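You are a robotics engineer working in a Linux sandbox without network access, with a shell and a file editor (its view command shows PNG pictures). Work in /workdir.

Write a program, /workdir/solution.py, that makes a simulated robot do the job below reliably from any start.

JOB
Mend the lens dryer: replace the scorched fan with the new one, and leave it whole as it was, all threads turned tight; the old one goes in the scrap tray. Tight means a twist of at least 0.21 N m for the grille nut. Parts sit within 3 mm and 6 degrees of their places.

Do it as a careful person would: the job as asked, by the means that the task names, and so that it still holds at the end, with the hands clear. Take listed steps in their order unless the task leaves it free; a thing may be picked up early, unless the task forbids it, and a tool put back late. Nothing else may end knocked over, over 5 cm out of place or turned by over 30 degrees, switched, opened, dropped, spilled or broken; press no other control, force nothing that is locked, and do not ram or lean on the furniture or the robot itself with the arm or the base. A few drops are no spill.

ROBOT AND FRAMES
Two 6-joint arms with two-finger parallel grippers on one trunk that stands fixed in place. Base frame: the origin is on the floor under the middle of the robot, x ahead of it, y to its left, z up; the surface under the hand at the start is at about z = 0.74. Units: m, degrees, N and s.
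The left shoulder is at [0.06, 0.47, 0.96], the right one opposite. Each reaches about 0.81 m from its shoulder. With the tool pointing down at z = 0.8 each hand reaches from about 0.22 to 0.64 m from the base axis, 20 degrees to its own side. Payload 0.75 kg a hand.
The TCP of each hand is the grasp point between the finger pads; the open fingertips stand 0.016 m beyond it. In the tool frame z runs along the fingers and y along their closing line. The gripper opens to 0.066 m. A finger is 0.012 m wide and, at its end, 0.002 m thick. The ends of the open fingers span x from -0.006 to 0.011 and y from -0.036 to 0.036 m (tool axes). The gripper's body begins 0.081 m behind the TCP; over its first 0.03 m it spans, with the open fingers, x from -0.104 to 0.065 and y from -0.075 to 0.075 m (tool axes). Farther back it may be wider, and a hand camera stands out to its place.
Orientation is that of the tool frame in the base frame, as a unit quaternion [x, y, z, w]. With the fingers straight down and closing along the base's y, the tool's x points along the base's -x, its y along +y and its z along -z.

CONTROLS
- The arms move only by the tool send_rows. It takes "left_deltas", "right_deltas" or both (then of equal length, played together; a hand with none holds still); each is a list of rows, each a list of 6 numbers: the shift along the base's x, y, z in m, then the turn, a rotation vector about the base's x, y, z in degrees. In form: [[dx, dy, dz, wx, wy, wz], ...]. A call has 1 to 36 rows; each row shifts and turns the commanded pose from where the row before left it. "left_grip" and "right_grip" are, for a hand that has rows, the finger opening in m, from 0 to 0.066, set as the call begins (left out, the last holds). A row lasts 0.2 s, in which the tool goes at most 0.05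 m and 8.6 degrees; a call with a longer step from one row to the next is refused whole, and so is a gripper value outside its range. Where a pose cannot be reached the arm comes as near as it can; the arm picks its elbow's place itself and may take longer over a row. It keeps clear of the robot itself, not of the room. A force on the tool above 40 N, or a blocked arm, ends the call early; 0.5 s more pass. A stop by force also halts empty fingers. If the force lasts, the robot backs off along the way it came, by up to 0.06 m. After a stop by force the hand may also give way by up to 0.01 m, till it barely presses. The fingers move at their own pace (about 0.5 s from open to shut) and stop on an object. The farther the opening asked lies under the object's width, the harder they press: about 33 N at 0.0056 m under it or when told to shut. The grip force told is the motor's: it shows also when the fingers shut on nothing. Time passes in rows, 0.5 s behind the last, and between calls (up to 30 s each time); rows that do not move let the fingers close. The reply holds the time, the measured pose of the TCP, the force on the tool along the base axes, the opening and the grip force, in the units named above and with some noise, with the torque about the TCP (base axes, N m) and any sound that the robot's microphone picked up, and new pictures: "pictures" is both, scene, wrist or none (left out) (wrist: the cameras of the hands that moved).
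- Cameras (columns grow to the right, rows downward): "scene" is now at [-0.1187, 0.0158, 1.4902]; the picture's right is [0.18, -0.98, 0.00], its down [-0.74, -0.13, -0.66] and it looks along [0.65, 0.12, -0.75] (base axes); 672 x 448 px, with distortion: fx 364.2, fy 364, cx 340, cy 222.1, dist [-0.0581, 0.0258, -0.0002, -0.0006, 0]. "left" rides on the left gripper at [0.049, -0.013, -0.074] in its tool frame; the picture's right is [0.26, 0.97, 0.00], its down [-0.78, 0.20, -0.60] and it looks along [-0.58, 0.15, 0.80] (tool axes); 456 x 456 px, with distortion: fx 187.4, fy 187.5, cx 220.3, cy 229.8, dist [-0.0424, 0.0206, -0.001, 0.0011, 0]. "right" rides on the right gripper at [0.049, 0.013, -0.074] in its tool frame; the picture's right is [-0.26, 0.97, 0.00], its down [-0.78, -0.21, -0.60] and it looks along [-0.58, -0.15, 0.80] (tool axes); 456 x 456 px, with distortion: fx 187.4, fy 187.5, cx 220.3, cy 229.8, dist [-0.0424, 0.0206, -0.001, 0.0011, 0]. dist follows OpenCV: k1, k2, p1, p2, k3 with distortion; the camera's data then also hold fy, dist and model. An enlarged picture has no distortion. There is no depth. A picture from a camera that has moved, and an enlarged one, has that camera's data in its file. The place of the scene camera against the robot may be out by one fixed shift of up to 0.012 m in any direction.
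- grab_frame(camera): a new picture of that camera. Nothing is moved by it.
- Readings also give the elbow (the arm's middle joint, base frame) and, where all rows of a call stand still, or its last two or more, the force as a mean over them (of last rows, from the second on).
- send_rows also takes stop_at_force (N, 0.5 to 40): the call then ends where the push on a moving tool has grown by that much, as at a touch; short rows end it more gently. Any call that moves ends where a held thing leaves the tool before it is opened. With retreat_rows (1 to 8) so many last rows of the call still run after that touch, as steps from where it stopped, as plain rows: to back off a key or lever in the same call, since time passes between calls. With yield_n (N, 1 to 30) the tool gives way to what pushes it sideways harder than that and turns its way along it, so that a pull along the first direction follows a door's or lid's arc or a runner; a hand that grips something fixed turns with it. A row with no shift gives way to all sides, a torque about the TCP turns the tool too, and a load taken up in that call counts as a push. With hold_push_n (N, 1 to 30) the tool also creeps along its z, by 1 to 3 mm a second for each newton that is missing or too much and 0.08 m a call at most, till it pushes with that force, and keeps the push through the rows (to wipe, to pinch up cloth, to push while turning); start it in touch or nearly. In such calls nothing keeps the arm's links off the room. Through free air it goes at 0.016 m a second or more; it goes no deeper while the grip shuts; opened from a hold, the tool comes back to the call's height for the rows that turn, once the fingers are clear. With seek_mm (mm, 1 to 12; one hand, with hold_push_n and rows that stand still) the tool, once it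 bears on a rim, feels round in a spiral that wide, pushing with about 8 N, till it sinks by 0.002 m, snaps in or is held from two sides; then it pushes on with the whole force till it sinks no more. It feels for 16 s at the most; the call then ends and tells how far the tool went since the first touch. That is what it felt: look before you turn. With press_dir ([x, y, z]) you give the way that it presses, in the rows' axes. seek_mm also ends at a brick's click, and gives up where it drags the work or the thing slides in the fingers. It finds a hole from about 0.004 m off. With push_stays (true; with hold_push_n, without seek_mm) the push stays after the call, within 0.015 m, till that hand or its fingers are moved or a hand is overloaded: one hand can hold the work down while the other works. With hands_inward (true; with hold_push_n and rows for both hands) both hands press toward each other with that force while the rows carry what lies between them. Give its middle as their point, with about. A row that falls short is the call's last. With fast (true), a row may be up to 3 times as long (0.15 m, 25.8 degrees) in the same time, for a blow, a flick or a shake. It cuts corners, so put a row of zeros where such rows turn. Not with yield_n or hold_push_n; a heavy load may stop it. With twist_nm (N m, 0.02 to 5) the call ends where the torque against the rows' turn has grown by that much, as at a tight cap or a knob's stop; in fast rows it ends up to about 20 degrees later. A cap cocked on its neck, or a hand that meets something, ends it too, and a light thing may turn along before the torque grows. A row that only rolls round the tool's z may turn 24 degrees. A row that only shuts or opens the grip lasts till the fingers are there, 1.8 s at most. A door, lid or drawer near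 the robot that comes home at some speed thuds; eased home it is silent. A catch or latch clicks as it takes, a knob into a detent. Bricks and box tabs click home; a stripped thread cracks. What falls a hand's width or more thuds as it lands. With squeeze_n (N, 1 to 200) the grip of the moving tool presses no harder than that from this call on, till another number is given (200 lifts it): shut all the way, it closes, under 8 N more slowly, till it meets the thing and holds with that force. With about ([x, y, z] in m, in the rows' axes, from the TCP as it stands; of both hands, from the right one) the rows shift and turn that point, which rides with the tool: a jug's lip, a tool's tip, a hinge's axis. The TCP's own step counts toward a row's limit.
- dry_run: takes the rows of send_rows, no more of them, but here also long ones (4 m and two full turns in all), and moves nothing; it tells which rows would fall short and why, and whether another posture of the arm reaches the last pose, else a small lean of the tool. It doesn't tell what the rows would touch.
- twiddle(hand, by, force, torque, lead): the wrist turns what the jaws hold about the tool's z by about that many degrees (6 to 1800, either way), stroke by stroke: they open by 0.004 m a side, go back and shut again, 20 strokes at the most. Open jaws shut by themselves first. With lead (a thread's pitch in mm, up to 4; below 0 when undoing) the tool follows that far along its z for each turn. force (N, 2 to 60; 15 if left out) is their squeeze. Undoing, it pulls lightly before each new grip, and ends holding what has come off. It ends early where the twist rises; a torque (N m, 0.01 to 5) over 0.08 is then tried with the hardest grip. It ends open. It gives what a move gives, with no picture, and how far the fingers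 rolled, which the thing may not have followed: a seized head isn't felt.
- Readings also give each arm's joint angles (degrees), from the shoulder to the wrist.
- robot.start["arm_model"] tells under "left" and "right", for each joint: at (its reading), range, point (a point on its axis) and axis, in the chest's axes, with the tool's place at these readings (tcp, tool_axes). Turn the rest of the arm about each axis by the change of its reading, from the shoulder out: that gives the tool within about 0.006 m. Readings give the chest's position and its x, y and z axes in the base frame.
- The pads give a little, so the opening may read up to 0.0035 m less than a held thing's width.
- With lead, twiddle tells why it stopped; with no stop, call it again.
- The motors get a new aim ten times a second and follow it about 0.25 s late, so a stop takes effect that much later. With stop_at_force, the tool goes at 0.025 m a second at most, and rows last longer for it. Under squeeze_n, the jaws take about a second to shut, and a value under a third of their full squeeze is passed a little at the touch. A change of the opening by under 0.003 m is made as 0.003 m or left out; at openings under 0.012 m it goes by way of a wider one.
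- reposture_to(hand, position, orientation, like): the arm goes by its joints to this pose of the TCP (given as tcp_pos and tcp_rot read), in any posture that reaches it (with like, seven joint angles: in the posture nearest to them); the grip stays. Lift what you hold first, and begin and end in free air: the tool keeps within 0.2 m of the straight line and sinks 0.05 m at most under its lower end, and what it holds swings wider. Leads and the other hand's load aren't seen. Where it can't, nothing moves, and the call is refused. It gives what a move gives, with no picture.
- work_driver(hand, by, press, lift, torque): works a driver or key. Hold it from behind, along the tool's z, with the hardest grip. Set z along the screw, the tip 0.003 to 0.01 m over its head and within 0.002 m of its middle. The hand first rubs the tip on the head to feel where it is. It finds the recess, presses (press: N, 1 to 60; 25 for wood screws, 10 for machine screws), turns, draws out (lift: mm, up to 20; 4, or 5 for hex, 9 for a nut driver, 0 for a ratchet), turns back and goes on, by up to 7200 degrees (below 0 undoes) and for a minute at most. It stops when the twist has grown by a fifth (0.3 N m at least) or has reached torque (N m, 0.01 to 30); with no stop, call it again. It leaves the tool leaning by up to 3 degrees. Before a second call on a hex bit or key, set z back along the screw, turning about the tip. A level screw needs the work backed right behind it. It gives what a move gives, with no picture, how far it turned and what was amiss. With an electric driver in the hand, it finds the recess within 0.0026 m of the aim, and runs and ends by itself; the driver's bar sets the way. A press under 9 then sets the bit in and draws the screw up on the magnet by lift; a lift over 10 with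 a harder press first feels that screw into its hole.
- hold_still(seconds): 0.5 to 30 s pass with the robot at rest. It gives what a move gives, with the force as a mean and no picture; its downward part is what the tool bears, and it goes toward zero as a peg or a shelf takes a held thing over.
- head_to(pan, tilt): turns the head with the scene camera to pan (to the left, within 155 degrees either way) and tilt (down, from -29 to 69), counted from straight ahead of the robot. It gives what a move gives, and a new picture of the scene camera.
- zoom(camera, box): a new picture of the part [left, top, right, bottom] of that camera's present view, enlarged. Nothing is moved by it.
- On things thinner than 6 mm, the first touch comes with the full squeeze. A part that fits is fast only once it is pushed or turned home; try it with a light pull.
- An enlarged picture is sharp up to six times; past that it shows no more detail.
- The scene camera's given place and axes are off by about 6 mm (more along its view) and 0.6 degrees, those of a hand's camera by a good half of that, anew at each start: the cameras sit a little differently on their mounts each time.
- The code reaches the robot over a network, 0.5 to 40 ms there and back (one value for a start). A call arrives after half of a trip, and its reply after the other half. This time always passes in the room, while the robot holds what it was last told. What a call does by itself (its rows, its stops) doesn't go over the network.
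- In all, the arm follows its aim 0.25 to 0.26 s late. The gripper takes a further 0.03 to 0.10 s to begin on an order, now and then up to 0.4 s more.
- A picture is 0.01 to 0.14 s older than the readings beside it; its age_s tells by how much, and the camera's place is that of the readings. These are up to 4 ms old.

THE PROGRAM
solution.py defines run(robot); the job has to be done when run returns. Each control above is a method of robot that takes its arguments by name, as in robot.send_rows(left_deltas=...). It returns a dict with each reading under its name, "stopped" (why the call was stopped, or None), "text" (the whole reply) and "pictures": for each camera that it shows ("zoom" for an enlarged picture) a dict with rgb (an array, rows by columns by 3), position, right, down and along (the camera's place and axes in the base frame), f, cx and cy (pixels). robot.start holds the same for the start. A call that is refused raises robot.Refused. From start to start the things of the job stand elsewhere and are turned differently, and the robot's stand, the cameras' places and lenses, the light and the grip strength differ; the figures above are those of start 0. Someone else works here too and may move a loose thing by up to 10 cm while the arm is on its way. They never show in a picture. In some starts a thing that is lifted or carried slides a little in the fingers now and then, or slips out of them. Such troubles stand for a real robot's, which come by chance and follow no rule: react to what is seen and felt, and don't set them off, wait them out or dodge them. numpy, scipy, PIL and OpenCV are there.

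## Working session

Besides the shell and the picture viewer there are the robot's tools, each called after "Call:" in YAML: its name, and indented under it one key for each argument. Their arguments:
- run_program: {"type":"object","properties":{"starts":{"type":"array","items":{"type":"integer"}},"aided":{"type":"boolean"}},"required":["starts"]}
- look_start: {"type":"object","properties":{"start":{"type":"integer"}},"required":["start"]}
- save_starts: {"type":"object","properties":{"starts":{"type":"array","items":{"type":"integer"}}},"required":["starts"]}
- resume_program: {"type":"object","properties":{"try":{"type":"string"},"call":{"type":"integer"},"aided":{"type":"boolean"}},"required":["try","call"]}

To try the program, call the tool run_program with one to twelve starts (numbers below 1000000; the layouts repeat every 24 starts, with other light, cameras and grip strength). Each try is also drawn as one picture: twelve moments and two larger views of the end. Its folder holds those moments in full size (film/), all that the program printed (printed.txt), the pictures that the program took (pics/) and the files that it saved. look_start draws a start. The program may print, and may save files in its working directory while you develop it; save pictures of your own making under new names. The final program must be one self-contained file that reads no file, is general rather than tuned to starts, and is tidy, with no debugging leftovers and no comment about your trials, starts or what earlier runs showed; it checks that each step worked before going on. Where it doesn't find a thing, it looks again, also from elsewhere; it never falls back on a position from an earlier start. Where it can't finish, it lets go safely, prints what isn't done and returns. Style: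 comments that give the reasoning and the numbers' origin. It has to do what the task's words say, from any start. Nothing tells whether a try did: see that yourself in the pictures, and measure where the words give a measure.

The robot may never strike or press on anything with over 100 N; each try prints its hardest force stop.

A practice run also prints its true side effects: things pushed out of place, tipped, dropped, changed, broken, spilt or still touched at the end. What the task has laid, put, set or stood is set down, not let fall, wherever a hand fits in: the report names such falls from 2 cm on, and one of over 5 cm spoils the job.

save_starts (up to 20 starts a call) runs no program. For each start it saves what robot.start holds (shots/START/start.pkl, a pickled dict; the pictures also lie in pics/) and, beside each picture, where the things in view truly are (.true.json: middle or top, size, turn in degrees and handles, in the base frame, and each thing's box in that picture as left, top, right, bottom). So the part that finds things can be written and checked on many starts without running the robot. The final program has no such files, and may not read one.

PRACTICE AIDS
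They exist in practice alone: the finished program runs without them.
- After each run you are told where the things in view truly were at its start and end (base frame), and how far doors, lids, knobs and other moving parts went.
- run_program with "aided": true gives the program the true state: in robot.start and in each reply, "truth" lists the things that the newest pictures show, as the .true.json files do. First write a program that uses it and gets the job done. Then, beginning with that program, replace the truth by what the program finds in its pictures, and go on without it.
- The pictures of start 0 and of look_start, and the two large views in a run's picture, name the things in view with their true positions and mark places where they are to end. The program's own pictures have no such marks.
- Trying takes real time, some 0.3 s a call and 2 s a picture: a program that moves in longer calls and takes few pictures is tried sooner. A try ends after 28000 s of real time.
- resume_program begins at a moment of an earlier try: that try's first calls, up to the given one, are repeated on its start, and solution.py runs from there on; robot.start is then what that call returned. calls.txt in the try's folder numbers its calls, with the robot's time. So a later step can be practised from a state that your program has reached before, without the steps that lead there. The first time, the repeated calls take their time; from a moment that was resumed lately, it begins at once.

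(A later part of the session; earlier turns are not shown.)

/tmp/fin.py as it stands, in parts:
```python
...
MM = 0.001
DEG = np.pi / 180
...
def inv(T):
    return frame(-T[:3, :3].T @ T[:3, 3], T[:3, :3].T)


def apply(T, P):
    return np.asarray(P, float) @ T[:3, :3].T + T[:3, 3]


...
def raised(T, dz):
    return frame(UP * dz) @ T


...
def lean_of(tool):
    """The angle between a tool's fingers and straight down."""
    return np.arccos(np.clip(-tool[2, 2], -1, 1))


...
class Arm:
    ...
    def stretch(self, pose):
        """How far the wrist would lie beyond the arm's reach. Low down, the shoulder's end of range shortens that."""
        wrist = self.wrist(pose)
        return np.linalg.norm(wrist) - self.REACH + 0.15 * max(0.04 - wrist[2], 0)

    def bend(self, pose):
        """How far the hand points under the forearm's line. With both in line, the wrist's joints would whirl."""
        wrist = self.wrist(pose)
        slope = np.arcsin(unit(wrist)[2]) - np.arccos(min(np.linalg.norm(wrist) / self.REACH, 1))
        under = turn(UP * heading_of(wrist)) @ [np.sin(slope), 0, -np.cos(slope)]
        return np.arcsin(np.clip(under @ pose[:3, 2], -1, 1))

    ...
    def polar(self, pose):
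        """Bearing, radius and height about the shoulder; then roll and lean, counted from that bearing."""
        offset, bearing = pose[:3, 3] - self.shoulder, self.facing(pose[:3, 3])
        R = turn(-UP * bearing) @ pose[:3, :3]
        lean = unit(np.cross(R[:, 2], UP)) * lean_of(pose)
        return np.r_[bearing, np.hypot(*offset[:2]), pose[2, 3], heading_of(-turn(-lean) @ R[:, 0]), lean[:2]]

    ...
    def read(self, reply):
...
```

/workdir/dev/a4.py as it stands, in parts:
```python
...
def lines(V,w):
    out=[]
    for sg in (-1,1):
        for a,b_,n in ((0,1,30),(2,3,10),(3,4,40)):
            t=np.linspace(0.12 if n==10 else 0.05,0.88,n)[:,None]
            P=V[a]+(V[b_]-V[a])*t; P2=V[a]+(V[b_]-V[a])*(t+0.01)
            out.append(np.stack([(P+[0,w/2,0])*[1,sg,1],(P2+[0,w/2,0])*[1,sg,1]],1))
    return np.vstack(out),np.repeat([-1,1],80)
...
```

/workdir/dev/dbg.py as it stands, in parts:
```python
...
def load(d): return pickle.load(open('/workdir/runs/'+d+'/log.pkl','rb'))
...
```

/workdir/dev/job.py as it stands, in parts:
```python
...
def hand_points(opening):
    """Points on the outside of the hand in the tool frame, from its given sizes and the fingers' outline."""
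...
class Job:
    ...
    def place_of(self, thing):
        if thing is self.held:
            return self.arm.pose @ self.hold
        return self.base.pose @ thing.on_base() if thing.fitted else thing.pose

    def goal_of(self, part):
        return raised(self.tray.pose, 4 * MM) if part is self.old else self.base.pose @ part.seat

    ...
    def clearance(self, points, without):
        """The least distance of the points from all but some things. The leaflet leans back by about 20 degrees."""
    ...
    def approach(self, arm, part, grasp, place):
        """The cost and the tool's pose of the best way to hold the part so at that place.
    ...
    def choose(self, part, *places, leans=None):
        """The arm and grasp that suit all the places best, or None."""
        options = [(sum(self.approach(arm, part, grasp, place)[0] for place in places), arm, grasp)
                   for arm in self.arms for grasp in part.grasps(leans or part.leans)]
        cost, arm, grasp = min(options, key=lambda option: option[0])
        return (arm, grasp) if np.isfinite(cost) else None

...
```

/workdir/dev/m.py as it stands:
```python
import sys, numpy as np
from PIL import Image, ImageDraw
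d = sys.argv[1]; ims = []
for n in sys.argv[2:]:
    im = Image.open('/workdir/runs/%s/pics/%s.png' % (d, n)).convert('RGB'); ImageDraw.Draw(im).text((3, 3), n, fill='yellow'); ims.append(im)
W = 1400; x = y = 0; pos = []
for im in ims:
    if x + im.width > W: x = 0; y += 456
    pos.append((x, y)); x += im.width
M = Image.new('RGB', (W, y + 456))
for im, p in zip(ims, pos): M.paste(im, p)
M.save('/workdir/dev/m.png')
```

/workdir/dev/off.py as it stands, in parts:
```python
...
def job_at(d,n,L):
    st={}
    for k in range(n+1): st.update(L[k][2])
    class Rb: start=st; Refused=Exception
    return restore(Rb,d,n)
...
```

```bash
cd /workdir/dev && cat vis.py
```

```text
"""Mend the lens dryer: take it apart, swap the scorched fan for the new one, and put it together again.

The dryer is a base with a motor shaft and two threaded studs. The fan sits on the shaft. The shroud, the heater
plate and the grille are stacked on the studs, in that order, and two nuts hold the stack down.

The parts' holes have half a millimetre of play, while the arms' readings are some millimetres and degrees out.
So each fine move is steered by one picture of the hand's camera that shows the part and its place together: models
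of the things are fitted to its colour edges. Each step is chosen from the present state of the parts, so that after
a slip, or when someone has moved a thing, the job looks again and goes on from what it finds.

Poses are 4 x 4 matrices in the robot's base frame, unless said otherwise. Units are m, rad, N and s.
"""
import itertools

import cv2
import numpy as np
from scipy.optimize import least_squares
from scipy.spatial.transform import Rotation

MM = 0.001
DEG = np.pi / 180
UP = np.array([0.0, 0.0, 1.0])
TABLE = 0.74  # height of the table, as given with the robot


# ---------------------------------------------------------------------------------------------------------------------
# Poses

def turn(vector):
    """The rotation matrix of a rotation vector."""
    return cv2.Rodrigues(np.asarray(vector, float))[0]


def rotvec(R):
    return Rotation.from_matrix(R).as_rotvec()


def frame(p=(0, 0, 0), R=None, yaw=0.0):
    T = np.eye(4)
    T[:3, :3] = turn(UP * yaw) if R is None else R
    T[:3, 3] = p
    return T


def inv(T):
    return frame(-T[:3, :3].T @ T[:3, 3], T[:3, :3].T)


def apply(T, P):
    return np.asarray(P, float) @ T[:3, :3].T + T[:3, 3]


def unit(v):
    return v / np.maximum(np.linalg.norm(v, axis=-1, keepdims=True), 1e-12)


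def raised(T, dz):
    return frame(UP * dz) @ T


def way_to(A, B, point=(0, 0, 0)):
    """The shift of a point and the turn, as six numbers, that lead from one pose to another."""
    return np.r_[apply(B, point) - apply(A, point), rotvec(B[:3, :3] @ A[:3, :3].T)]


def moved(T, way):
    return frame(T[:3, 3] + way[:3], turn(way[3:]) @ T[:3, :3])


def heading_of(v):
    return np.arctan2(v[1], v[0])


def tool_down(heading):
    """Tool axes with the fingers down and the hand's camera looking along the heading."""
    return turn(UP * heading) @ np.diag([-1.0, 1.0, -1.0])


def lean_of(tool):
    """The angle between a tool's fingers and straight down."""
    return np.arccos(np.clip(-tool[2, 2], -1, 1))


# ---------------------------------------------------------------------------------------------------------------------
# Models of the things

# Each material's tones (see tones), as read from white-balanced pictures with the brightness counted from the
# table's, and their spread from light to shade.
COLOURS = {
    "table": ((0.0, 0.0, 0.0), (0.35, 0.035, 0.04)),
    "blue": ((-0.5, -0.17, 0.0), (0.4, 0.065, 0.05)),
    "cream": ((0.15, 0.065, 0.03), (0.3, 0.045, 0.05)),
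    "black": ((-1.3, -0.03, 0.0), (0.4, 0.06, 0.06)),
    "lid": ((-0.85, -0.02, 0.0), (0.35, 0.05, 0.05)),
    "pit": ((-1.9, -0.01, 0.0), (0.4, 0.06, 0.06)),
    "sheen": ((-0.6, -0.01, 0.0), (0.2, 0.04, 0.04)),
    "brass": ((-0.65, 0.3, 0.11), (0.45, 0.11, 0.09)),
    "glare": ((0.4, 0.06, 0.05), (0.25, 0.08, 0.06)),
    "bore": ((-1.4, 0.22, 0.0), (0.45, 0.13, 0.11)),
    "yellow": ((-0.3, 0.42, 0.23), (0.45, 0.1, 0.1)),
    "brown": ((-1.2, 0.16, -0.01), (0.45, 0.07, 0.06)),
    "steel": ((-0.6, 0.0, 0.0), (0.55, 0.06, 0.05)),
    "red": ((-0.7, 0.5, -0.45), (0.35, 0.15, 0.15)),
}
COLOUR_NAMES = list(COLOURS)
COLOUR_MEAN, COLOUR_SPREAD = np.array(list(COLOURS.values())).transpose(1, 0, 2)
# Some materials have a second look, where they mirror the lamp or it shines into them.
LIT = np.array([COLOUR_NAMES.index({"black": "sheen", "brass": "glare", "pit": "table"}.get(name, name))
                for name in COLOURS])


class Shape:
    """A rectangle of half sides (a, b) about (x, 0), grown by the radius r; all given in mm."""

    def __init__(self, r, a=0.0, b=0.0, x=0.0):
        self.r, self.a, self.b, self.x = r * MM, a * MM, b * MM, x * MM

    def distance(self, P):
        """How far points lie outside the shape; below 0 inside."""
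        d = np.abs(P[:, :2] - [self.x, 0]) - [self.a, self.b]
        return np.linalg.norm(np.maximum(d, 0), axis=1) + np.minimum(d.max(1), 0) - self.r

    def outline(self):
        """Some 130 points round the shape, no closer than a pixel of a hand's camera, and their normals."""
        length = 2 * np.pi * self.r + 4 * (self.a + self.b)
        step = np.clip(length / 130, 0.8 * MM, 3 * MM)
        corners = np.array([[1, 1], [-1, 1], [-1, -1], [1, -1], [1, 1]]) * [self.a, self.b]
        points, normals = [], []
        for k in range(4):
            n = max(2, round(self.r * np.pi / 2 / step))
            m = round(np.linalg.norm(corners[k + 1] - corners[k]) / step)
            angles = np.r_[k + (np.arange(n) + 0.5) / n, np.full(m, k + 1)] * np.pi / 2
            along = np.r_[np.zeros(n), (np.arange(m) + 0.5) / max(m, 1)]
            normals.append(np.c_[np.cos(angles), np.sin(angles)])
            points.append(corners[k] + np.outer(along, corners[k + 1] - corners[k]))
        normals = np.vstack(normals)
        return np.vstack(points) + self.r * normals + [self.x, 0], normals

    def crossing(self, origin, rays):
        """Ray lengths at which the rays enter and leave the upright prism over the shape."""
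        o, d = origin[:2] - [self.x, 0], rays[:, :2] + 1e-12
        spans = []
        # The shape is convex, and made up of a circle at each corner and two crossed rectangles.
        for corner in {(i * self.a, j * self.b) for i in (-1, 1) for j in (-1, 1)}:
            e = o - corner
            dd, de = (d * d).sum(1), d @ e
            root = de * de - dd * (e @ e - self.r ** 2)
            half = np.sign(root) * np.sqrt(np.abs(root))
            spans.append(((-de - half) / dd, (-de + half) / dd))
        for half in ([self.a + self.r, self.b], [self.a, self.b + self.r]):
            if min(half) > 0:
                t0, t1 = (-np.array(half) - o) / d, (np.array(half) - o) / d
                spans.append((np.minimum(t0, t1).max(1), np.maximum(t0, t1).min(1)))
        enter, leave = np.full(len(d), np.inf), np.full(len(d), -np.inf)
        for t0, t1 in spans:
            enter = np.where(t0 < t1, np.minimum(enter, t0), enter)
            leave = np.where(t0 < t1, np.maximum(leave, t1), leave)
        return enter, leave


class Solid:
    """An upright prism of one colour from z0 to z1 (mm): a union of shapes, less holes, with rounded edges.

    One that is not sharp hides what lies behind it, but its own outline is too faint or thin to measure by.
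    """

    def __init__(self, colour, z0, z1, shapes, holes=(), edge=0.0, sharp=True):
        self.colour, self.z0, self.z1 = COLOUR_NAMES.index(colour), z0 * MM, z1 * MM
        self.shapes, self.holes, self.edge = shapes, holes, edge * MM
        self.rims = []
        for shape in shapes if sharp else ():
            P, N = shape.outline()
            free = np.ones(len(P), bool)
            for other in shapes:
                if other is not shape:
                    free &= other.distance(P) > 3 * MM  # two shapes meet in a fillet
            self.rims.append((P, N, free))
        for hole in holes if sharp else ():
            P, N = hole.outline()
            self.rims.append((P, -N, np.ones(len(P), bool)))

    def distance(self, P):
        """How far points lie beside or above the solid."""
        beside = np.min([shape.distance(P) for shape in self.shapes], 0)
        return np.max([beside, P[:, 2] - self.z1] + [-hole.distance(P) for hole in self.holes], 0)

    def contour(self, eye):
        """Points of the outline as seen from the eye, with the surface normals there."""
        points, normals = [np.zeros((0, 3))], [np.zeros((0, 3))]
        for k, (P, N, free) in enumerate(self.rims):
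            N, outer = np.c_[N, np.zeros(len(N))], k < len(self.shapes)
            # A rim belongs to the outline where the eye sees just one of the two faces that meet in it.
            for z, sign in ((self.z1 - self.edge, 1), (self.z0 + self.edge, -1)):
                core = np.c_[P, np.full(len(P), z)] - self.edge * N
                side, face = ((eye - core) * N).sum(1), sign * (eye[2] - z)
                grazed = free & (side * face < 0) & (sign > 0 or outer or self.z1 - self.z0 < MM)
                normal = unit(abs(face) * N + np.outer(np.abs(side), sign * UP))[grazed]
                points.append(core[grazed] + self.edge * normal)
                normals.append(normal)
            # So does an upright line wherever the wall turns away from the eye.
            side = ((eye[:2] - P) * N[:, :2]).sum(1)
            count = int((self.z1 - self.z0 - 2 * self.edge) / (1.2 * MM))
            for i in np.flatnonzero(free & (side * np.roll(side, -1) < 0)) if outer and count else ():
                i = min(i, (i + 1) % len(P), key=lambda j: abs(side[j]))
                z = np.linspace(self.z0 + self.edge, self.z1 - self.edge, count + 2)[1:-1]
                points.append(np.c_[np.tile(P[i], (count, 1)), z])
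                normals.append(np.tile(N[i], (count, 1)))
        return np.vstack(points), np.vstack(normals)

    def depth(self, eye, rays):
        """Ray lengths to the first hit. Seen aslant, rounding takes about 0.55 of its radius off a sharp edge."""
        t0 = (self.z0 + 0.55 * self.edge - eye[2]) / (rays[:, 2] + 1e-12)
        t1 = (self.z1 - 0.55 * self.edge - eye[2]) / (rays[:, 2] + 1e-12)
        holes = [hole.crossing(eye, rays) for hole in self.holes]
        best = np.full(len(rays), np.inf)
        for shape in self.shapes:
            enter, leave = shape.crossing(eye, rays)
            enter, leave = np.maximum(enter, np.minimum(t0, t1)), np.minimum(leave, np.maximum(t0, t1))
            for h0, h1 in holes:
                enter = np.where((h0 < enter) & (enter < h1), h1, enter)
            best = np.where((enter < leave) & (enter > 0), np.minimum(best, enter), best)
        return best


# The things' sizes in mm, measured from pictures of them. Each has its frame in the middle of its foot, with x along
# its length. Its first solid is its bulk, by whose colour it is searched for.
BASE = [Solid("blue", 11, 40, [Shape(20, a=62, b=36)], edge=3),                     # housing, above its feet
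        Solid("black", 40, 40.2, [Shape(35.3)]),                                    # air intake
        Solid("table", 40, 40.4, [Shape(18.4)]),                                    # motor, as grey as the table
        Solid("steel", 40, 60, [Shape(3)], sharp=False),                            # shaft
        Solid("steel", 40, 111, [Shape(3, x=-60), Shape(3, x=60)], sharp=False)]    # studs
PLATE = [Shape(46), Shape(12, a=60)]                                                # a disc with an ear for each stud
SHROUD = [Solid("black", 0, 22, PLATE, [Shape(38)], sharp=False),                   # slotted wall
          Solid("black", 0, 22, [Shape(12, x=-60), Shape(12, x=60)], edge=1.5),     # ears
          Solid("black", 22, 27.2, PLATE, [Shape(21.8)], sharp=False),              # lid
          Solid("lid", 27.2, 27.6, PLATE, [Shape(21.8)]),                           # its lighter top face
          Solid("pit", 0, 0.2, [Shape(38)], sharp=False),                           # shade within
          Solid("pit", 27.6, 27.8, [Shape(3.5, x=-60), Shape(3.5, x=60)])]          # stud holes
HEATER = [Solid("cream", 0, 15, PLATE, [Shape(0.5, a=24, b=24)], edge=1),
          Solid("steel", 2, 13, [Shape(0.5, a=24, b=24)], sharp=False)]             # element
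GRILLE = [Solid("blue", 0, 15, PLATE, [Shape(37.3)], edge=1.5),
          Solid("steel", 2, 10, [Shape(37.3)], sharp=False)]                        # bars
NUT = [Solid("brass", 3.5, 15, [Shape(14)], edge=0.6),
       Solid("brass", 0, 3.5, [Shape(7.5)]),                                        # collar
       Solid("bore", 15, 15.2, [Shape(3.6)]),
       Solid("bore", -0.2, 0, [Shape(3.6)])]
NEW_FAN, OLD_FAN = ([Solid(colour, 0, 3, [Shape(33)]),
                     Solid(colour, 3, 25, [Shape(9)], sharp=False)]                 # hub
                    for colour in ("yellow", "brown"))
TRAY_FLOOR = Shape(8, a=55, b=45)
TRAY = [Solid("red", 0, 25, [Shape(10, a=55, b=45)], [Shape(7, a=55, b=45)], edge=1),
        Solid("red", 0, 0.2, [TRAY_FLOOR], sharp=False)]


def first_hit(bodies, rays):
    """Depth and colour that rays from a camera meet; bodies are (solids, pose in that camera's frame)."""
    depth, colour = np.full(len(rays), np.inf), np.zeros(len(rays), int)
    for solids, T in bodies:
        eye, local = inv(T)[:3, 3], rays @ T[:3, :3]
        for solid in solids:
            d = solid.depth(eye, local)
            colour[d < depth] = solid.colour
            depth = np.minimum(depth, d)
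    return depth, colour


# ---------------------------------------------------------------------------------------------------------------------
# Measuring in pictures

def tones(rgb):
    """Log brightness, red against blue, and green against both. The 30 keeps the grain of dark pixels out."""
    r, g, b = rgb[..., 0], rgb[..., 1], rgb[..., 2]
    total = r + g + b + 30
    return np.stack([np.log(total), (r - b) / total, (2 * g - r - b) / total], -1)


def white_point(rgb):
    """A camera's colour cast: most of the brighter pixels show the grey table and walls."""
    pixels = cv2.blur(rgb, (5, 5))[::4, ::4].reshape(-1, 3).astype(float)
    total = pixels.sum(1)
    pixels = pixels[(total > np.percentile(total, 60)) & (pixels.max(1) < 250)]
    white = np.median(pixels / pixels.mean(1, keepdims=True), axis=0)
    return white / white.mean()


class Picture:
    """A white-balanced picture with its lens, and the camera's pose as the robot tells it."""

    def __init__(self, data, white):
        self.height, self.width = data["rgb"].shape[:2]
        self.f = np.array([data["f"], data.get("fy", data["f"])])
        self.centre = np.array([data["cx"], data["cy"]])
        self.dist = np.array(data.get("dist", np.zeros(5)), float)
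        axes = np.array([data["right"], data["down"], data["along"]]).T
        self.told = frame(data["position"], Rotation.from_matrix(axes).as_matrix())
        self.smooth = cv2.GaussianBlur(data["rgb"].astype(np.float32) / np.float32(white), (0, 0), 0.7)
        self.tones = tones(self.smooth)
        self.hidden = np.zeros((self.height, self.width), np.uint8)

    def project(self, P):
        """Pixels of points in the camera's frame, by OpenCV's lens model."""
        x, y = (P[..., :2] / np.maximum(P[..., 2:], 1e-3)).T
        k1, k2, p1, p2, k3 = self.dist
        r2 = np.minimum(x * x + y * y, 4.0)
        gain = 1 + r2 * (k1 + r2 * (k2 + r2 * k3))
        return np.array([x * gain + 2 * p1 * x * y + p2 * (r2 + 2 * x * x),
                         y * gain + p1 * (r2 + 2 * y * y) + 2 * p2 * x * y]).T * self.f + self.centre

    def shows(self, uv):
        inside = ((uv > 2) & (uv < [self.width - 3, self.height - 3])).all(-1)
        u, v = np.where(inside[..., None], uv + 0.5, 0).astype(int).T
        return inside & (self.hidden[v, u].T == 0)


def sample(image, uv):
    return cv2.remap(image, uv.astype(np.float32), None, cv2.INTER_LINEAR, borderMode=cv2.BORDER_REPLICATE)


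class Edges:
    """The colour edges that some bodies should show among others; their poses are in the camera's frame."""

    def __init__(self, picture, bodies, others):
        P, N, inner = [], [], []
        for solids, T in bodies:
            for solid in solids:
                points, normals = solid.contour(inv(T)[:3, 3])
                P.append(apply(T, points))
                N.append(normals @ T[:3, :3].T)
                inner.append(np.full(len(points), solid.colour))
        P, N, inner = np.vstack(P), np.vstack(N), np.concatenate(inner)
        # An edge counts if nothing hides it, and if another colour lies beside it for more than the blur of 2 pixels.
        reach = np.linalg.norm(P, axis=1)
        aside = N * np.maximum(0.6 * MM, 2 * reach / picture.f[0])[:, None]
        depth, within = first_hit(bodies + others, unit(P - aside))
        _, outer = first_hit(bodies + others, unit(P + aside))
        _, beyond = first_hit(bodies + others, unit(P + 1.8 * aside))
        uv = picture.project(P)
        keep = ((within == inner) & (outer != inner) & (outer == beyond) & (depth > reach - 45 * MM)
                & (P[:, 2] > 0.02) & picture.shows(uv))
        along = unit(picture.project(P + 1e-4 * np.cross(unit(P), N)) - uv)
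        self.P, self.uv, self.normal = P[keep], uv[keep], np.c_[along[:, 1], -along[:, 0]][keep]
        self.inner, self.outer = inner[keep], outer[keep]

    def likeness(self, inside, outside):
        """How well tones on the two sides (edges by candidates by 3) suit each edge, from 0 to 1.

        Exposure is unknown, so of the brightness only the step counts. That leaves five tones, each of which may be
        off by its spread.
        """
        best = 0
        for inner, outer in (self.inner, self.outer), (LIT[self.inner], LIT[self.outer]):
            m0, m1 = COLOUR_MEAN[inner, None], COLOUR_MEAN[outer, None]
            s0, s1 = COLOUR_SPREAD[inner, None], COLOUR_SPREAD[outer, None]
            both = np.hypot(s0, s1)
            step, due = (outside - inside) / both, (m1 - m0) / both
            misfit = ((((inside - m0) / s0)[..., 1:] ** 2).sum(-1) + (((outside - m1) / s1)[..., 1:] ** 2).sum(-1)
                      + (step - due)[..., 0] ** 2)
            contrast = np.clip(2.5 * (step * due).sum(-1) / ((due * due).sum(-1) + 1e-9) - 0.35, 0, 1)
            best = np.maximum(best, contrast * np.exp(-np.maximum(misfit - 5, 0) / 4))
        return best

    def best_shift(self, picture, radius):
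        """The shift of all edges together, within a radius in pixels, that suits the picture best."""
        step = max(2.0, radius / 14)
        grid = np.arange(-radius, radius + 1, step)
        shifts = np.stack(np.meshgrid(grid, grid), -1).reshape(-1, 2)
        aside = (1.5 + 0.7 * step) * self.normal
        score = self.likeness(sample(picture.tones, (self.uv - aside)[:, None] + shifts),
                              sample(picture.tones, (self.uv + aside)[:, None] + shifts)).mean(0)
        return shifts[np.argmax(score * (1 - 0.15 * (shifts ** 2).sum(1) / radius ** 2))]

    def measure(self, picture, radius):
        """Each edge's offset along its normal in pixels, and how surely it was found."""
        s = np.arange(-radius - 3, radius + 4)
        line = self.uv[:, None] + s[:, None] * self.normal[:, None]
        rgb, free = sample(picture.smooth, line), picture.shows(line)
        tone = tones(rgb)
        # Colours are taken 3 pixels to either side, clear of the blur. Of like edges the steeper and nearer one wins.
        likeness = self.likeness(tone[:, :-6], tone[:, 6:]) * (free[:, :-6] & free[:, 6:])
        jump = rgb[:, 6:] - rgb[:, :-6]
        slope = ((rgb[:, 4:-2] - rgb[:, 2:-4]) * unit(jump)).sum(-1)
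        score = likeness * np.sqrt(np.maximum(slope, 0)) * (1 - 0.4 * (s[3:-3] / radius) ** 2)
        rows, k = np.arange(len(rgb)), score.argmax(1)
        # The centroid of the rise places the edge to a fraction of a pixel. A slope under 4 levels is mere grain.
        window = rgb[rows[:, None], k[:, None] + np.arange(7)]
        rise = np.diff((window * unit(jump[rows, k])[:, None]).sum(-1), axis=1)
        rise = np.maximum(rise - 0.25 * rise.max(1, keepdims=True), 1e-9)
        offset = s[k + 3] + (rise * (np.arange(6) - 2.5)).sum(1) / rise.sum(1)
        return offset, likeness[rows, k] * (slope[rows, k] > 4)


# The share of a thing's due edges that a picture bears out: two thirds and more where the thing is in plain view,
# under a third where it is not there.
SEEN, PLAIN = 0.45, 0.7


class Fit:
    """A pose in the camera's frame, its covariance, and the count and share of the due edges that bear it out."""

    def __init__(self, T, information, good=(False,)):
        self.T, self.cov, self.count, self.share = T, np.linalg.inv(information), np.sum(good), np.mean(good)

    def score(self):
        return self.count * self.share


def fit(picture, parts, guess, spread, others=(), radius=12, pivot=(0, 0, 0)):
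    """Fit the pose of a rigid group of (solids, place) by pulling its edges onto the picture's.

    The spread (six deviations about the pivot in the group's axes, or their covariance) tells how sure the guess is,
    and the radius by how many pixels it may be off. The search for edges narrows from pass to pass.
    """
    prior = np.diag(1 / np.asarray(spread, float) ** 2) if np.ndim(spread) == 1 else np.linalg.inv(spread)
    T, axes = guess, guess[:3, :3]
    for reach in [None, 12, 8, 5, 3, 3][0 if radius > 12 else 1 if radius >= 8 else 3:]:
        edges = Edges(picture, [(solids, T @ place) for solids, place in parts], list(others))
        if len(edges.P) < 8:
            return Fit(guess, prior)
        if reach:
            (offset, sure), scale = edges.measure(picture, reach), max(0.7, reach / 4)
        else:
            offset, sure, scale = edges.normal @ edges.best_shift(picture, radius), np.ones(len(edges.P)), 6.0
        local = apply(inv(T), edges.P)
        for tolerance in 3, 1.5, 1.5, 1.5:  # Gauss-Newton steps; edges that miss by more than this lose their weight
            P = apply(T, local)
            uv = picture.project(P)
            miss = offset - ((uv - edges.uv) * edges.normal).sum(1)
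            pull = np.stack([((picture.project(P + 1e-5 * axis) - uv) * edges.normal).sum(1) / 1e-5
                             for axis in axes.T], 1)
            J = np.c_[pull, np.cross((P - apply(T, pivot)) @ axes, pull)]
            weight = sure / (2.5 * scale) ** 2  # neighbouring edges err alike, so each counts for less
            if reach:
                weight = weight / (1 + (miss / (scale * tolerance)) ** 2) ** 2
            away = (way_to(guess, T, pivot).reshape(2, 3) @ axes).ravel()
            information = J.T @ (J * weight[:, None]) + prior
            step = np.linalg.solve(information, J.T @ (weight * miss) - prior @ away)
            R = turn(axes @ step[3:]) @ T[:3, :3]
            T = frame(apply(T, pivot) + axes @ step[:3] - R @ pivot, R)
    note_fit(edges, miss, sure)
    return Fit(T, information, (sure > 0.3) & (np.abs(miss) < 1.5))


def is_flipped(picture, T):
    """Whether a nut, fitted by its outline, lies the other way up.

    Its top is plain, to 0.02 in log brightness; on its foot the collar's rim at 7.5 mm makes a step of over 0.1.
    """
    facing = -unit(T[:3, 3]) @ T[:3, 2]
    radii, angles = np.meshgrid(np.linspace(5, 11, 13) * MM, np.arange(0, 360, 10) * DEG)
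    face = np.full(radii.shape, NUT[0].z1 if facing > 0 else NUT[0].z0)
    ring = np.stack([radii * np.cos(angles), radii * np.sin(angles), face], -1)
    light = sample(picture.tones[..., 0], picture.project(apply(T, ring)))
    step = np.abs(light[:, 2:] - light[:, :-2]).max(1)
    note('   facing %.2f step' % facing, np.percentile(step, [25, 50, 75]) * 100)
    return abs(facing) > 0.5 and (np.median(step) > 0.05) == (facing > 0)


# Corners of a shut finger's outline in the tool frame, measured from pictures of the hand's camera and scaled by the
# given size of the fingertip. FINGER_SHADE adds the finger's root, to cover all that it hides from that camera.
FINGER = np.array([[15.73, 17.65, -20], [8.61, 1.96, 16], [8.61, -0.1, 16], [-1.23, -0.1, 16], [-21.6, 5.59, -40]]) * MM
FINGER_SHADE = np.vstack([[[-23, 9, -68], [20, 60, -75], [34, 60, -48], [34, 22, -48], [20, 12, -30]],
                          FINGER / MM, [[-26, 6, -52]]]) * MM


def finger_edges(width):
    """Points on the straight edges of both fingers at an opening, and for each a point a little farther along."""
    points, ahead = [], []
    for side in (-1, 1):
        corners = (FINGER + [0, width / 2, 0]) * [1, side, 1]
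        for a, b, count in ((0, 1, 24), (2, 3, 8), (3, 4, 32)):
            points.append(corners[a] + np.linspace(0.1, 0.9, count)[:, None] * (corners[b] - corners[a]))
            ahead.append(points[-1] + 0.01 * side * (corners[b] - corners[a]))
    return np.vstack(points), np.vstack(ahead)


def fit_mount(picture, width, told):
    """The true pose of a hand's camera in the tool frame, from the outline of the dark fingers in its picture."""
    def mount(x):
        return moved(told, x)

    def outline(x):
        uv, ahead = (picture.project(apply(inv(mount(x)), P)) for P in finger_edges(width))
        along = unit(ahead - uv)
        return uv, np.c_[-along[:, 1], along[:, 0]]

    def misses(x, uv, normal, clear):
        return np.r_[((outline(x)[0] - uv) * normal).sum(1)[clear], x / doubt]

    doubt = np.repeat([4 * MM, 0.35 * DEG], 3)  # the given error of the told pose; the search spans three times that
    grid = np.arange(-12, 12.1, 1.2) * MM
    shifts = np.stack(np.meshgrid(grid, grid, grid), -1).reshape(-1, 3)
    uv = picture.project(apply(inv(told), finger_edges(width)[0][::2, None] - shifts))
    aside, light = 2.5 * outline(np.zeros(6))[1][::2, None], picture.tones[..., 0]
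    score = np.clip(sample(light, uv + aside) - sample(light, uv - aside), 0, 0.8).mean(0)
    x = np.r_[shifts[score.argmax()], np.zeros(3)]
    for reach in 8, 4, 3:
        uv, normal = outline(x)
        s = np.arange(-reach - 2, reach + 3)
        light = sample(picture.smooth, uv[:, None] + s[:, None] * normal[:, None]).sum(-1)
        rise = light[:, 2:] - light[:, :-2]
        rows, k = np.arange(len(uv)), rise[:, 1:-1].argmax(1) + 1
        a, b, c = rise[rows, k - 1], rise[rows, k], rise[rows, k + 1]
        offset = s[k + 1] + np.clip((a - c) / (2 * (a - 2 * b + c) - 1e-6), -1, 1)  # the top of a parabola
        found = uv + offset[:, None] * normal, normal, (b > 40) & picture.shows(uv)
        x = least_squares(misses, x, loss="cauchy", x_scale=MM, args=found).x
    return mount(x)


def hide_fingers(picture, mount, width):
    for side in (-1, 1):
        corners = (FINGER_SHADE + [0, width / 2, 0]) * [1, side, 1]
        outline = np.linspace(corners, np.roll(corners, -1, 0), 6, axis=1).reshape(-1, 3)
        uv = np.round(picture.project(apply(inv(mount), outline))).astype(np.int32)
        cv2.fillPoly(picture.hidden, [uv], 1)
        cv2.polylines(picture.hidden, [uv], True, 1, 5)
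```

```bash
cd /workdir && python3 dev/m.py 046_start139 224_left 234_left 237_zoom 240_left 247_scene
```

```text
(no output)
```

View /workdir/dev/m.png

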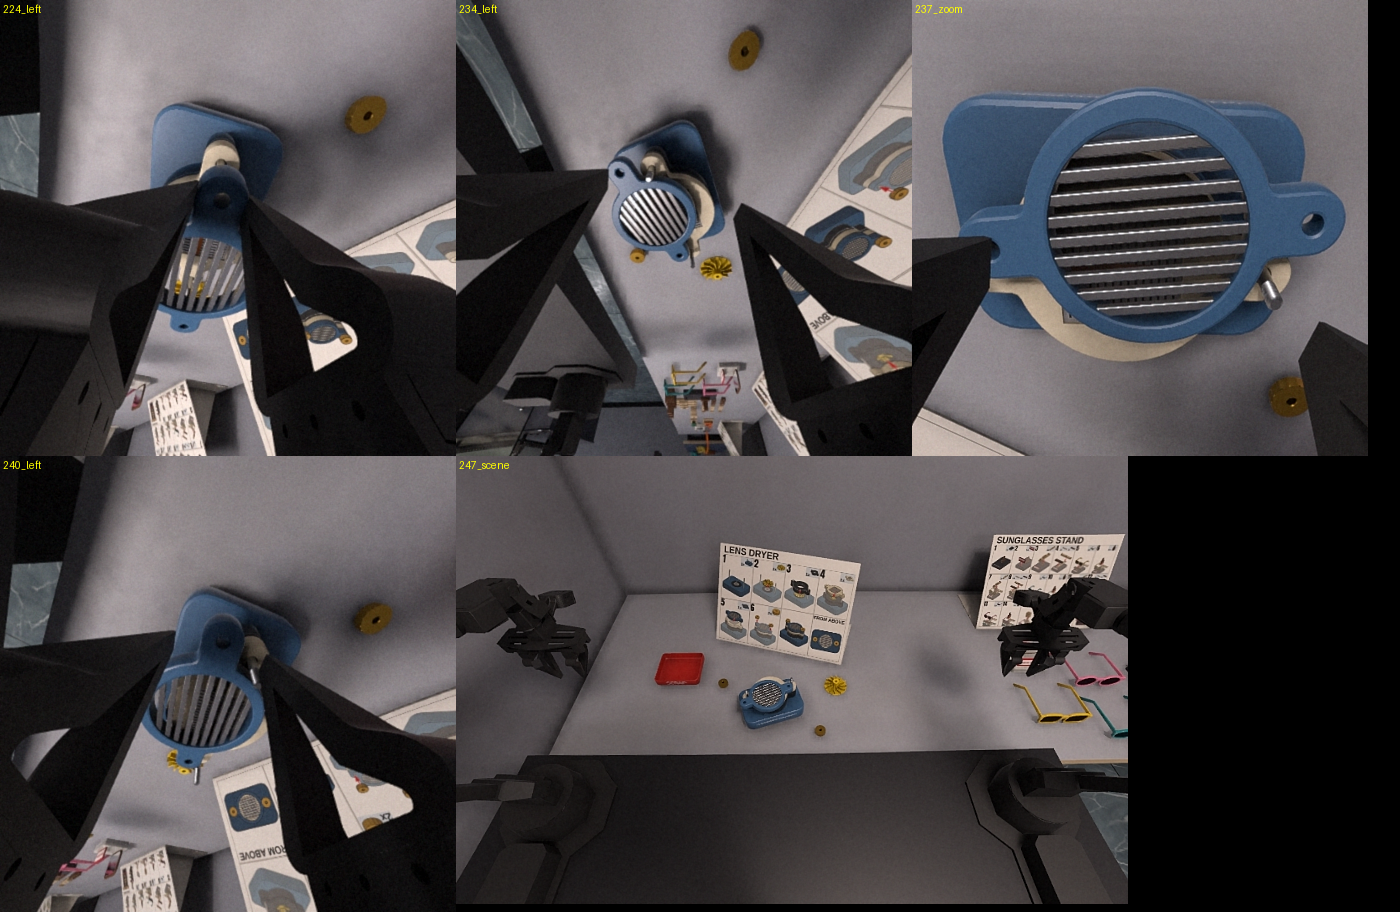

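```bash
cd /workdir/dev && cat off.py build.sh; grep -n STEP ../runs/047_start140/out.txt | head -14; grep -n STEP ../runs/047_start139/out.txt | head -8; python3 m.py 046_start140 326_right 328_right 323_left 344_scene 345_scene
```

```text
import glob,sys
exec(compile(''.join(open('/workdir/dev/%s.py'%f).read() for f in ('vis','table','arm','job','devlib')),'/workdir/solution.py','exec'))
from dbg import *
def job_at(d,n,L):
    st={}
    for k in range(n+1): st.update(L[k][2])
    class Rb: start=st; Refused=Exception
    return restore(Rb,d,n)
def shot_at(j,L,n):
    a=j.arm; p=Picture(L[n][2]['pictures'][a.side],a.white); hide_fingers(p,a.mount,a.width); return p,a.pose@a.mount
def note(*a): pass
#!/bin/bash
cd /workdir/dev; cat vis.py table.py arm.py job.py devlib.py "$@" > ../solution.py; python3 -m py_compile ../solution.py
8:#8 STEP unscrew first grille nut t0
32:#85 STEP put_down first grille nut t0
40:#95 STEP unscrew second grille nut t0
64:#169 STEP put_down second grille nut t0
74:#180 STEP pick_up top grille t0
84:#196 STEP put_down top grille t0
95:#207 STEP pick_up heater plate t0
107:#226 STEP put_down heater plate t0
120:#238 STEP pick_up fan shroud t0
134:#255 STEP put_down fan shroud t0
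146:#265 STEP bring scorched fan t0
161:#287 STEP bring new fan t0
186:#326 STEP bring fan shroud t0
216:#369 STEP bring heater plate t0
8:#8 STEP unscrew second grille nut t0
32:#79 STEP put_down second grille nut t0
40:#89 STEP unscrew first grille nut t0
64:#171 STEP put_down first grille nut t0
73:#181 STEP pick_up top grille t0
83:#197 STEP put_down top grille t0
93:#207 STEP pick_up heater plate t0
105:#223 STEP put_down heater plate t0
```

View /workdir/dev/m.png

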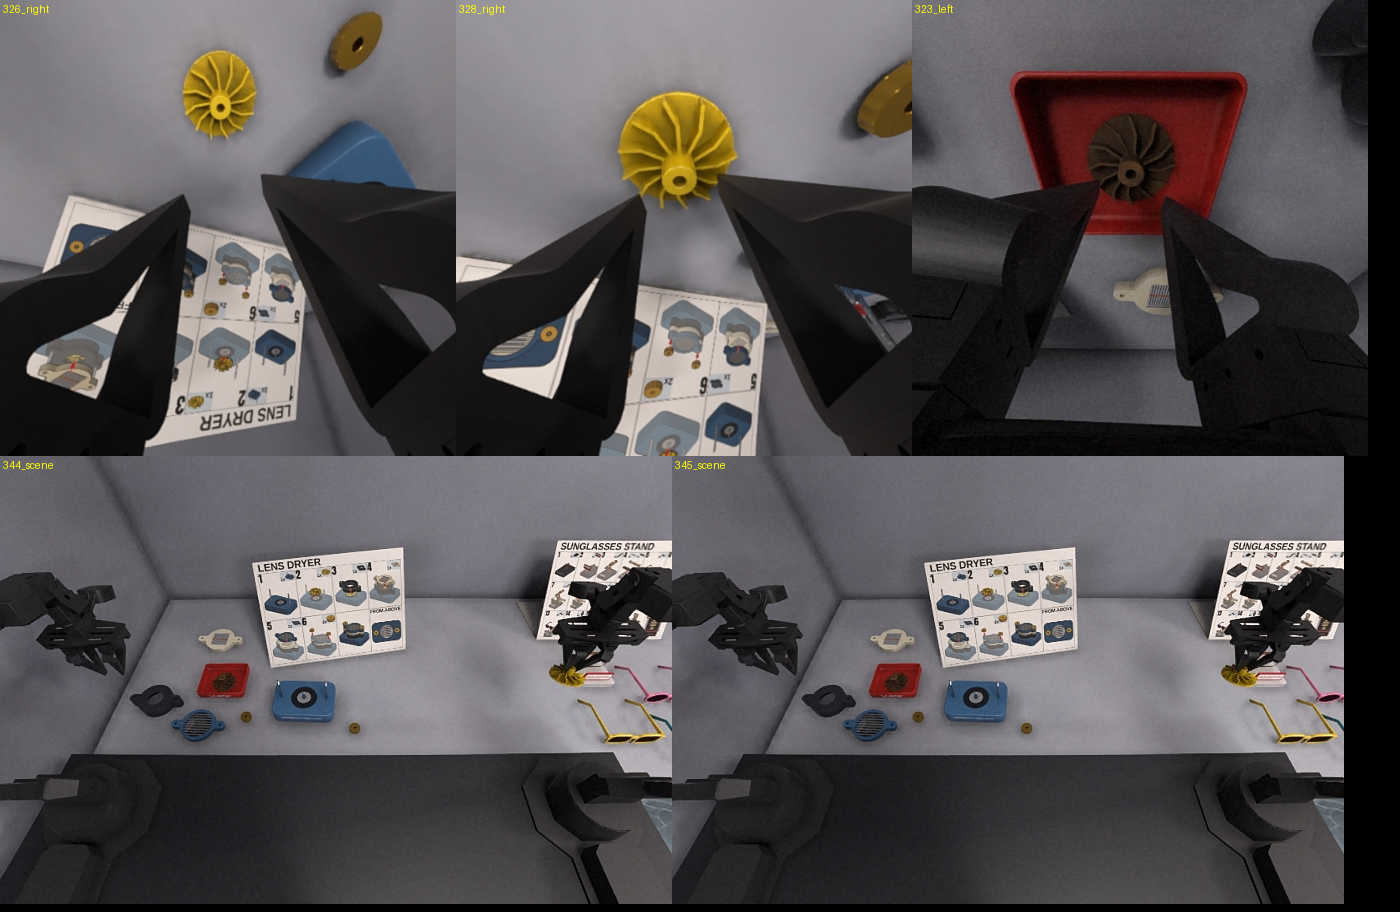

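```bash
cd /workdir/dev && sed -n 161,186p ../runs/047_start140/out.txt | cut -c1-170; cat > e33.py <<'E'
from off import *
from multiprocessing import Pool
def f(d):
    L=load(d); lines=open('/workdir/runs/%s/out.txt'%d).read().split('\n')
    k=[i for i,l in enumerate(lines) if 'STEP bring new fan' in l]
    if not k: return d,
    k=k[-1]; n=int(lines[k].split()[0][1:]); j=job_at(d,n,L)
    c=j.choose(j.new,j.place_of(j.new),j.goal_of(j.new))
    if c is None: return d,'none'
    a,g=c
    def mar(j,a,g):
        t=j.approach(a,j.new,g,j.goal_of(j.new))[1]; P=apply(t,hand_points(j.new.opening))
        return 'lean %.1f str %.1f bend %.0f roll %.0f gap %.1f'%(lean_of(t)/DEG,a.stretch(raised(t,23.5*MM))/MM,a.bend(t)/DEG,a.polar(t)[3]/DEG,j.clearance(P,[j.new])/MM)
    m=[int(l.split()[0][1:]) for l in lines[k:] if 'gripped' in l][0]+1
    j2=job_at(d,m,L)
    return d,a.side,mar(j,a,g),'|',mar(j2,j2.arm,inv(j2.hold))
with Pool(2) as P:
    for r in P.imap(f,[x.split('/')[-1] for x in sorted(glob.glob('/workdir/runs/04[57]*'))]): print(*r)
E
python3 e33.py
```

```text
#287 STEP bring new fan t0
   #290 see new fan 0.95/126 [378.8 -99.1  -1.6] y16.3 tilt [0.2 0.2] 
   #292 see new fan 0.78/97 [379.2 -98.7  -0.7] y16.3 tilt [0.7 0.4] 
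   #296 gripped r [380.6 -98.4 773.3] tilt [13.2 13.9] az 46.5 F [-1.1 -1.3  2.1] Tz -0.00 w 15.9
   #298 held new fan 0.84/73 pad at [-0.3 -0.7 -0.6] [ 0.2  0.9 -0.1] org [12.5  0.0 30.9] ax [-20.7   0.0]
   #298 see dryer 1.00/193 [370.8  97.5  -0.7] y88.4 tilt [ 0.0 -0.0] 
   #300 held new fan 0.83/71 pad at [-0.0 -0.1 -0.2] [-0.3  0.5  0.1] org [12.6  0.0 30.6] ax [-21.1  -0.3]
   #300 see dryer 0.98/127 [370.9  97.3  -0.2] y88.3 tilt [0.2 0.1] 
   #302 held new fan 0.83/70 pad at [-0.1  0.0 -0.1] [ 0.1  0.2 -0.0] org [12.6  0.0 30.4] ax [-21.3  -0.2]
   #302 see dryer 0.99/132 [370.9  97.4  -0.1] y88.3 tilt [0.3 0.2] 
   #310 aligned [-0.6  0.9 21.2] tilt [ 0.1 -0.2] F [ 0.4  1.6 -3.1] w15.9
   #311 sink [ 0.5 -0.4 20.7] tilt [-0.3  0.2] F [ 3.9  9.0 -0.5] w15.9
   #312 sink [-2.2  1.1 18.5] tilt [ 0.4 -0.2] F [-4.3 -7.8 -1.0] w15.9
   #313 sink [-0.1  0.2 18.8] tilt [-0.2  0.1] F [-0.6 -0.7  1.0] w15.9
   #314 sink [ 0.6 -0.2 18.5] tilt [-0.4  0.2] F [1.6 5.8 6.5] w15.9
   #315 sink [ 0.9 -0.5 18.2] tilt [-0.5  0.2] F [2.0 4.7 9.5] w15.9
   #316 sink [-0.4  0.5 13.8] tilt [-0.5  0.0] F [2.2 2.3 2.4] w15.9
   #318 held new fan 0.82/68 pad at [ 0.2  0.0 -0.5] [ 0.4  1.2 -0.2] org [13.3 -0.1 29.7] ax [-22.5   0.2]
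   #318 entered [-1.3  0.4  7.6] tilt [ 0.9 -0.2] F [ 0.0 -0.2  2.6] w15.9
   #319 down [-1.2  0.4  1.4] tilt [ 1.0 -0.3] F [-3.5 -4.6  2.2] w15.9
   #320 held new fan 0.61/46 pad at [-0.1 -0.0  0.2] [-0.0  0.5 -0.0] org [13.3 -0.1 29.8] ax [-22.9   0.2]
   #321 sink r [371.3  97.5 815.2] tilt [11.1 18.1] az 58.5 F [-3.3 -5.1  4.1] Tz -0.03 w 15.9
   #322 sink r [371.7  98.3 815.4] tilt [11.2 18.4] az 58.5 F [-1.6 -2.0  8.3] Tz -0.03 w 15.9
   #326 see dryer 1.00/171 [370.7  97.4  -0.3] y88.4 tilt [0.2 0.1] 
      lift 0.75 cant 0.0 (0.81) [-0.3 -0.1] new fan
#326 STEP bring fan shroud t0
045_start110
045_start125 right lean 0.3 str -41.5 bend 73 roll 10 gap 18.1 | lean 0.2 str -41.0 bend 73 roll 10 gap 18.5
045_start129 right lean 0.1 str -24.6 bend 78 roll 28 gap 18.1 | lean 0.4 str -23.2 bend 78 roll 28 gap 17.8
045_start130 right lean 0.3 str -11.3 bend 83 roll 13 gap 18.1 | lean 0.3 str -9.9 bend 84 roll 14 gap 17.3
045_start131 right lean 0.3 str -23.7 bend 79 roll -6 gap 18.1 | lean 0.2 str -23.9 bend 78 roll 9 gap 16.3
045_start132 right lean 0.3 str -2.5 bend 88 roll 1 gap 18.1 | lean 0.4 str -1.4 bend 88 roll 15 gap 16.2
045_start133 right lean 5.1 str -16.3 bend 75 roll 12 gap 17.9 | lean 5.3 str -15.2 bend 76 roll 12 gap 17.3
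045_start134 right lean 10.0 str -2.0 bend 78 roll -10 gap 17.1 | lean 9.8 str -0.7 bend 79 roll -10 gap 16.4
045_start135 right lean 10.1 str -16.8 bend 70 roll 8 gap 17.1 | lean 10.4 str -16.5 bend 70 roll 8 gap 16.6
045_start136 right lean 5.0 str -15.5 bend 76 roll -1 gap 12.0 | lean 4.8 str -8.3 bend 81 roll 59 gap 17.7
045_start137 right lean 5.1 str -3.0 bend 83 roll -8 gap 17.9 | lean 5.0 str -1.7 bend 84 roll -8 gap 17.7multiprocessing.pool.RemoteTraceback: 
"""
Traceback (most recent call last):
  File "/workdir/dev/e33.py", line 8, in f
    c=j.choose(j.new,j.place_of(j.new),j.goal_of(j.new))
  File "/workdir/solution.py", line 1337, in choose
    options = [(sum(self.approach(arm, part, grasp, place)[0] for place in places), arm, grasp)
                ~~~^^^^^^^^^^^^^^^^^^^^^^^^^^^^^^^^^^^^^^^^^^^^^^^^^^^^^^^^^^^^^^^
  File "/workdir/solution.py", line 1337, in <genexpr>
    options = [(sum(self.approach(arm, part, grasp, place)[0] for place in places), arm, grasp)
                    ~~~~~~~~~~~~~^^^^^^^^^^^^^^^^^^^^^^^^^
  File "/workdir/solution.py", line 1311, in approach
    on_base = place[2, 3] > TABLE + 20 * MM
              ~~~~~^^^^^^
TypeError: 'NoneType' object is not subscriptable
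"""

The above exception was the direct cause of the following exception:

Traceback (most recent call last):
  File "/workdir/dev/e33.py", line 18, in <module>
    for r in P.imap(f,[x.split('/')[-1] for x in sorted(glob.glob('/workdir/runs/04[57]*'))]): print(*r)
             ~~~~~~^^^^^^^^^^^^^^^^^^^^^^^^^^^^^^^^^^^^^^^^^^^^^^^^^^^^^^^^^^^^^^^^^^^^^^^^^^
TypeError: 'NoneType' object is not subscriptable
```

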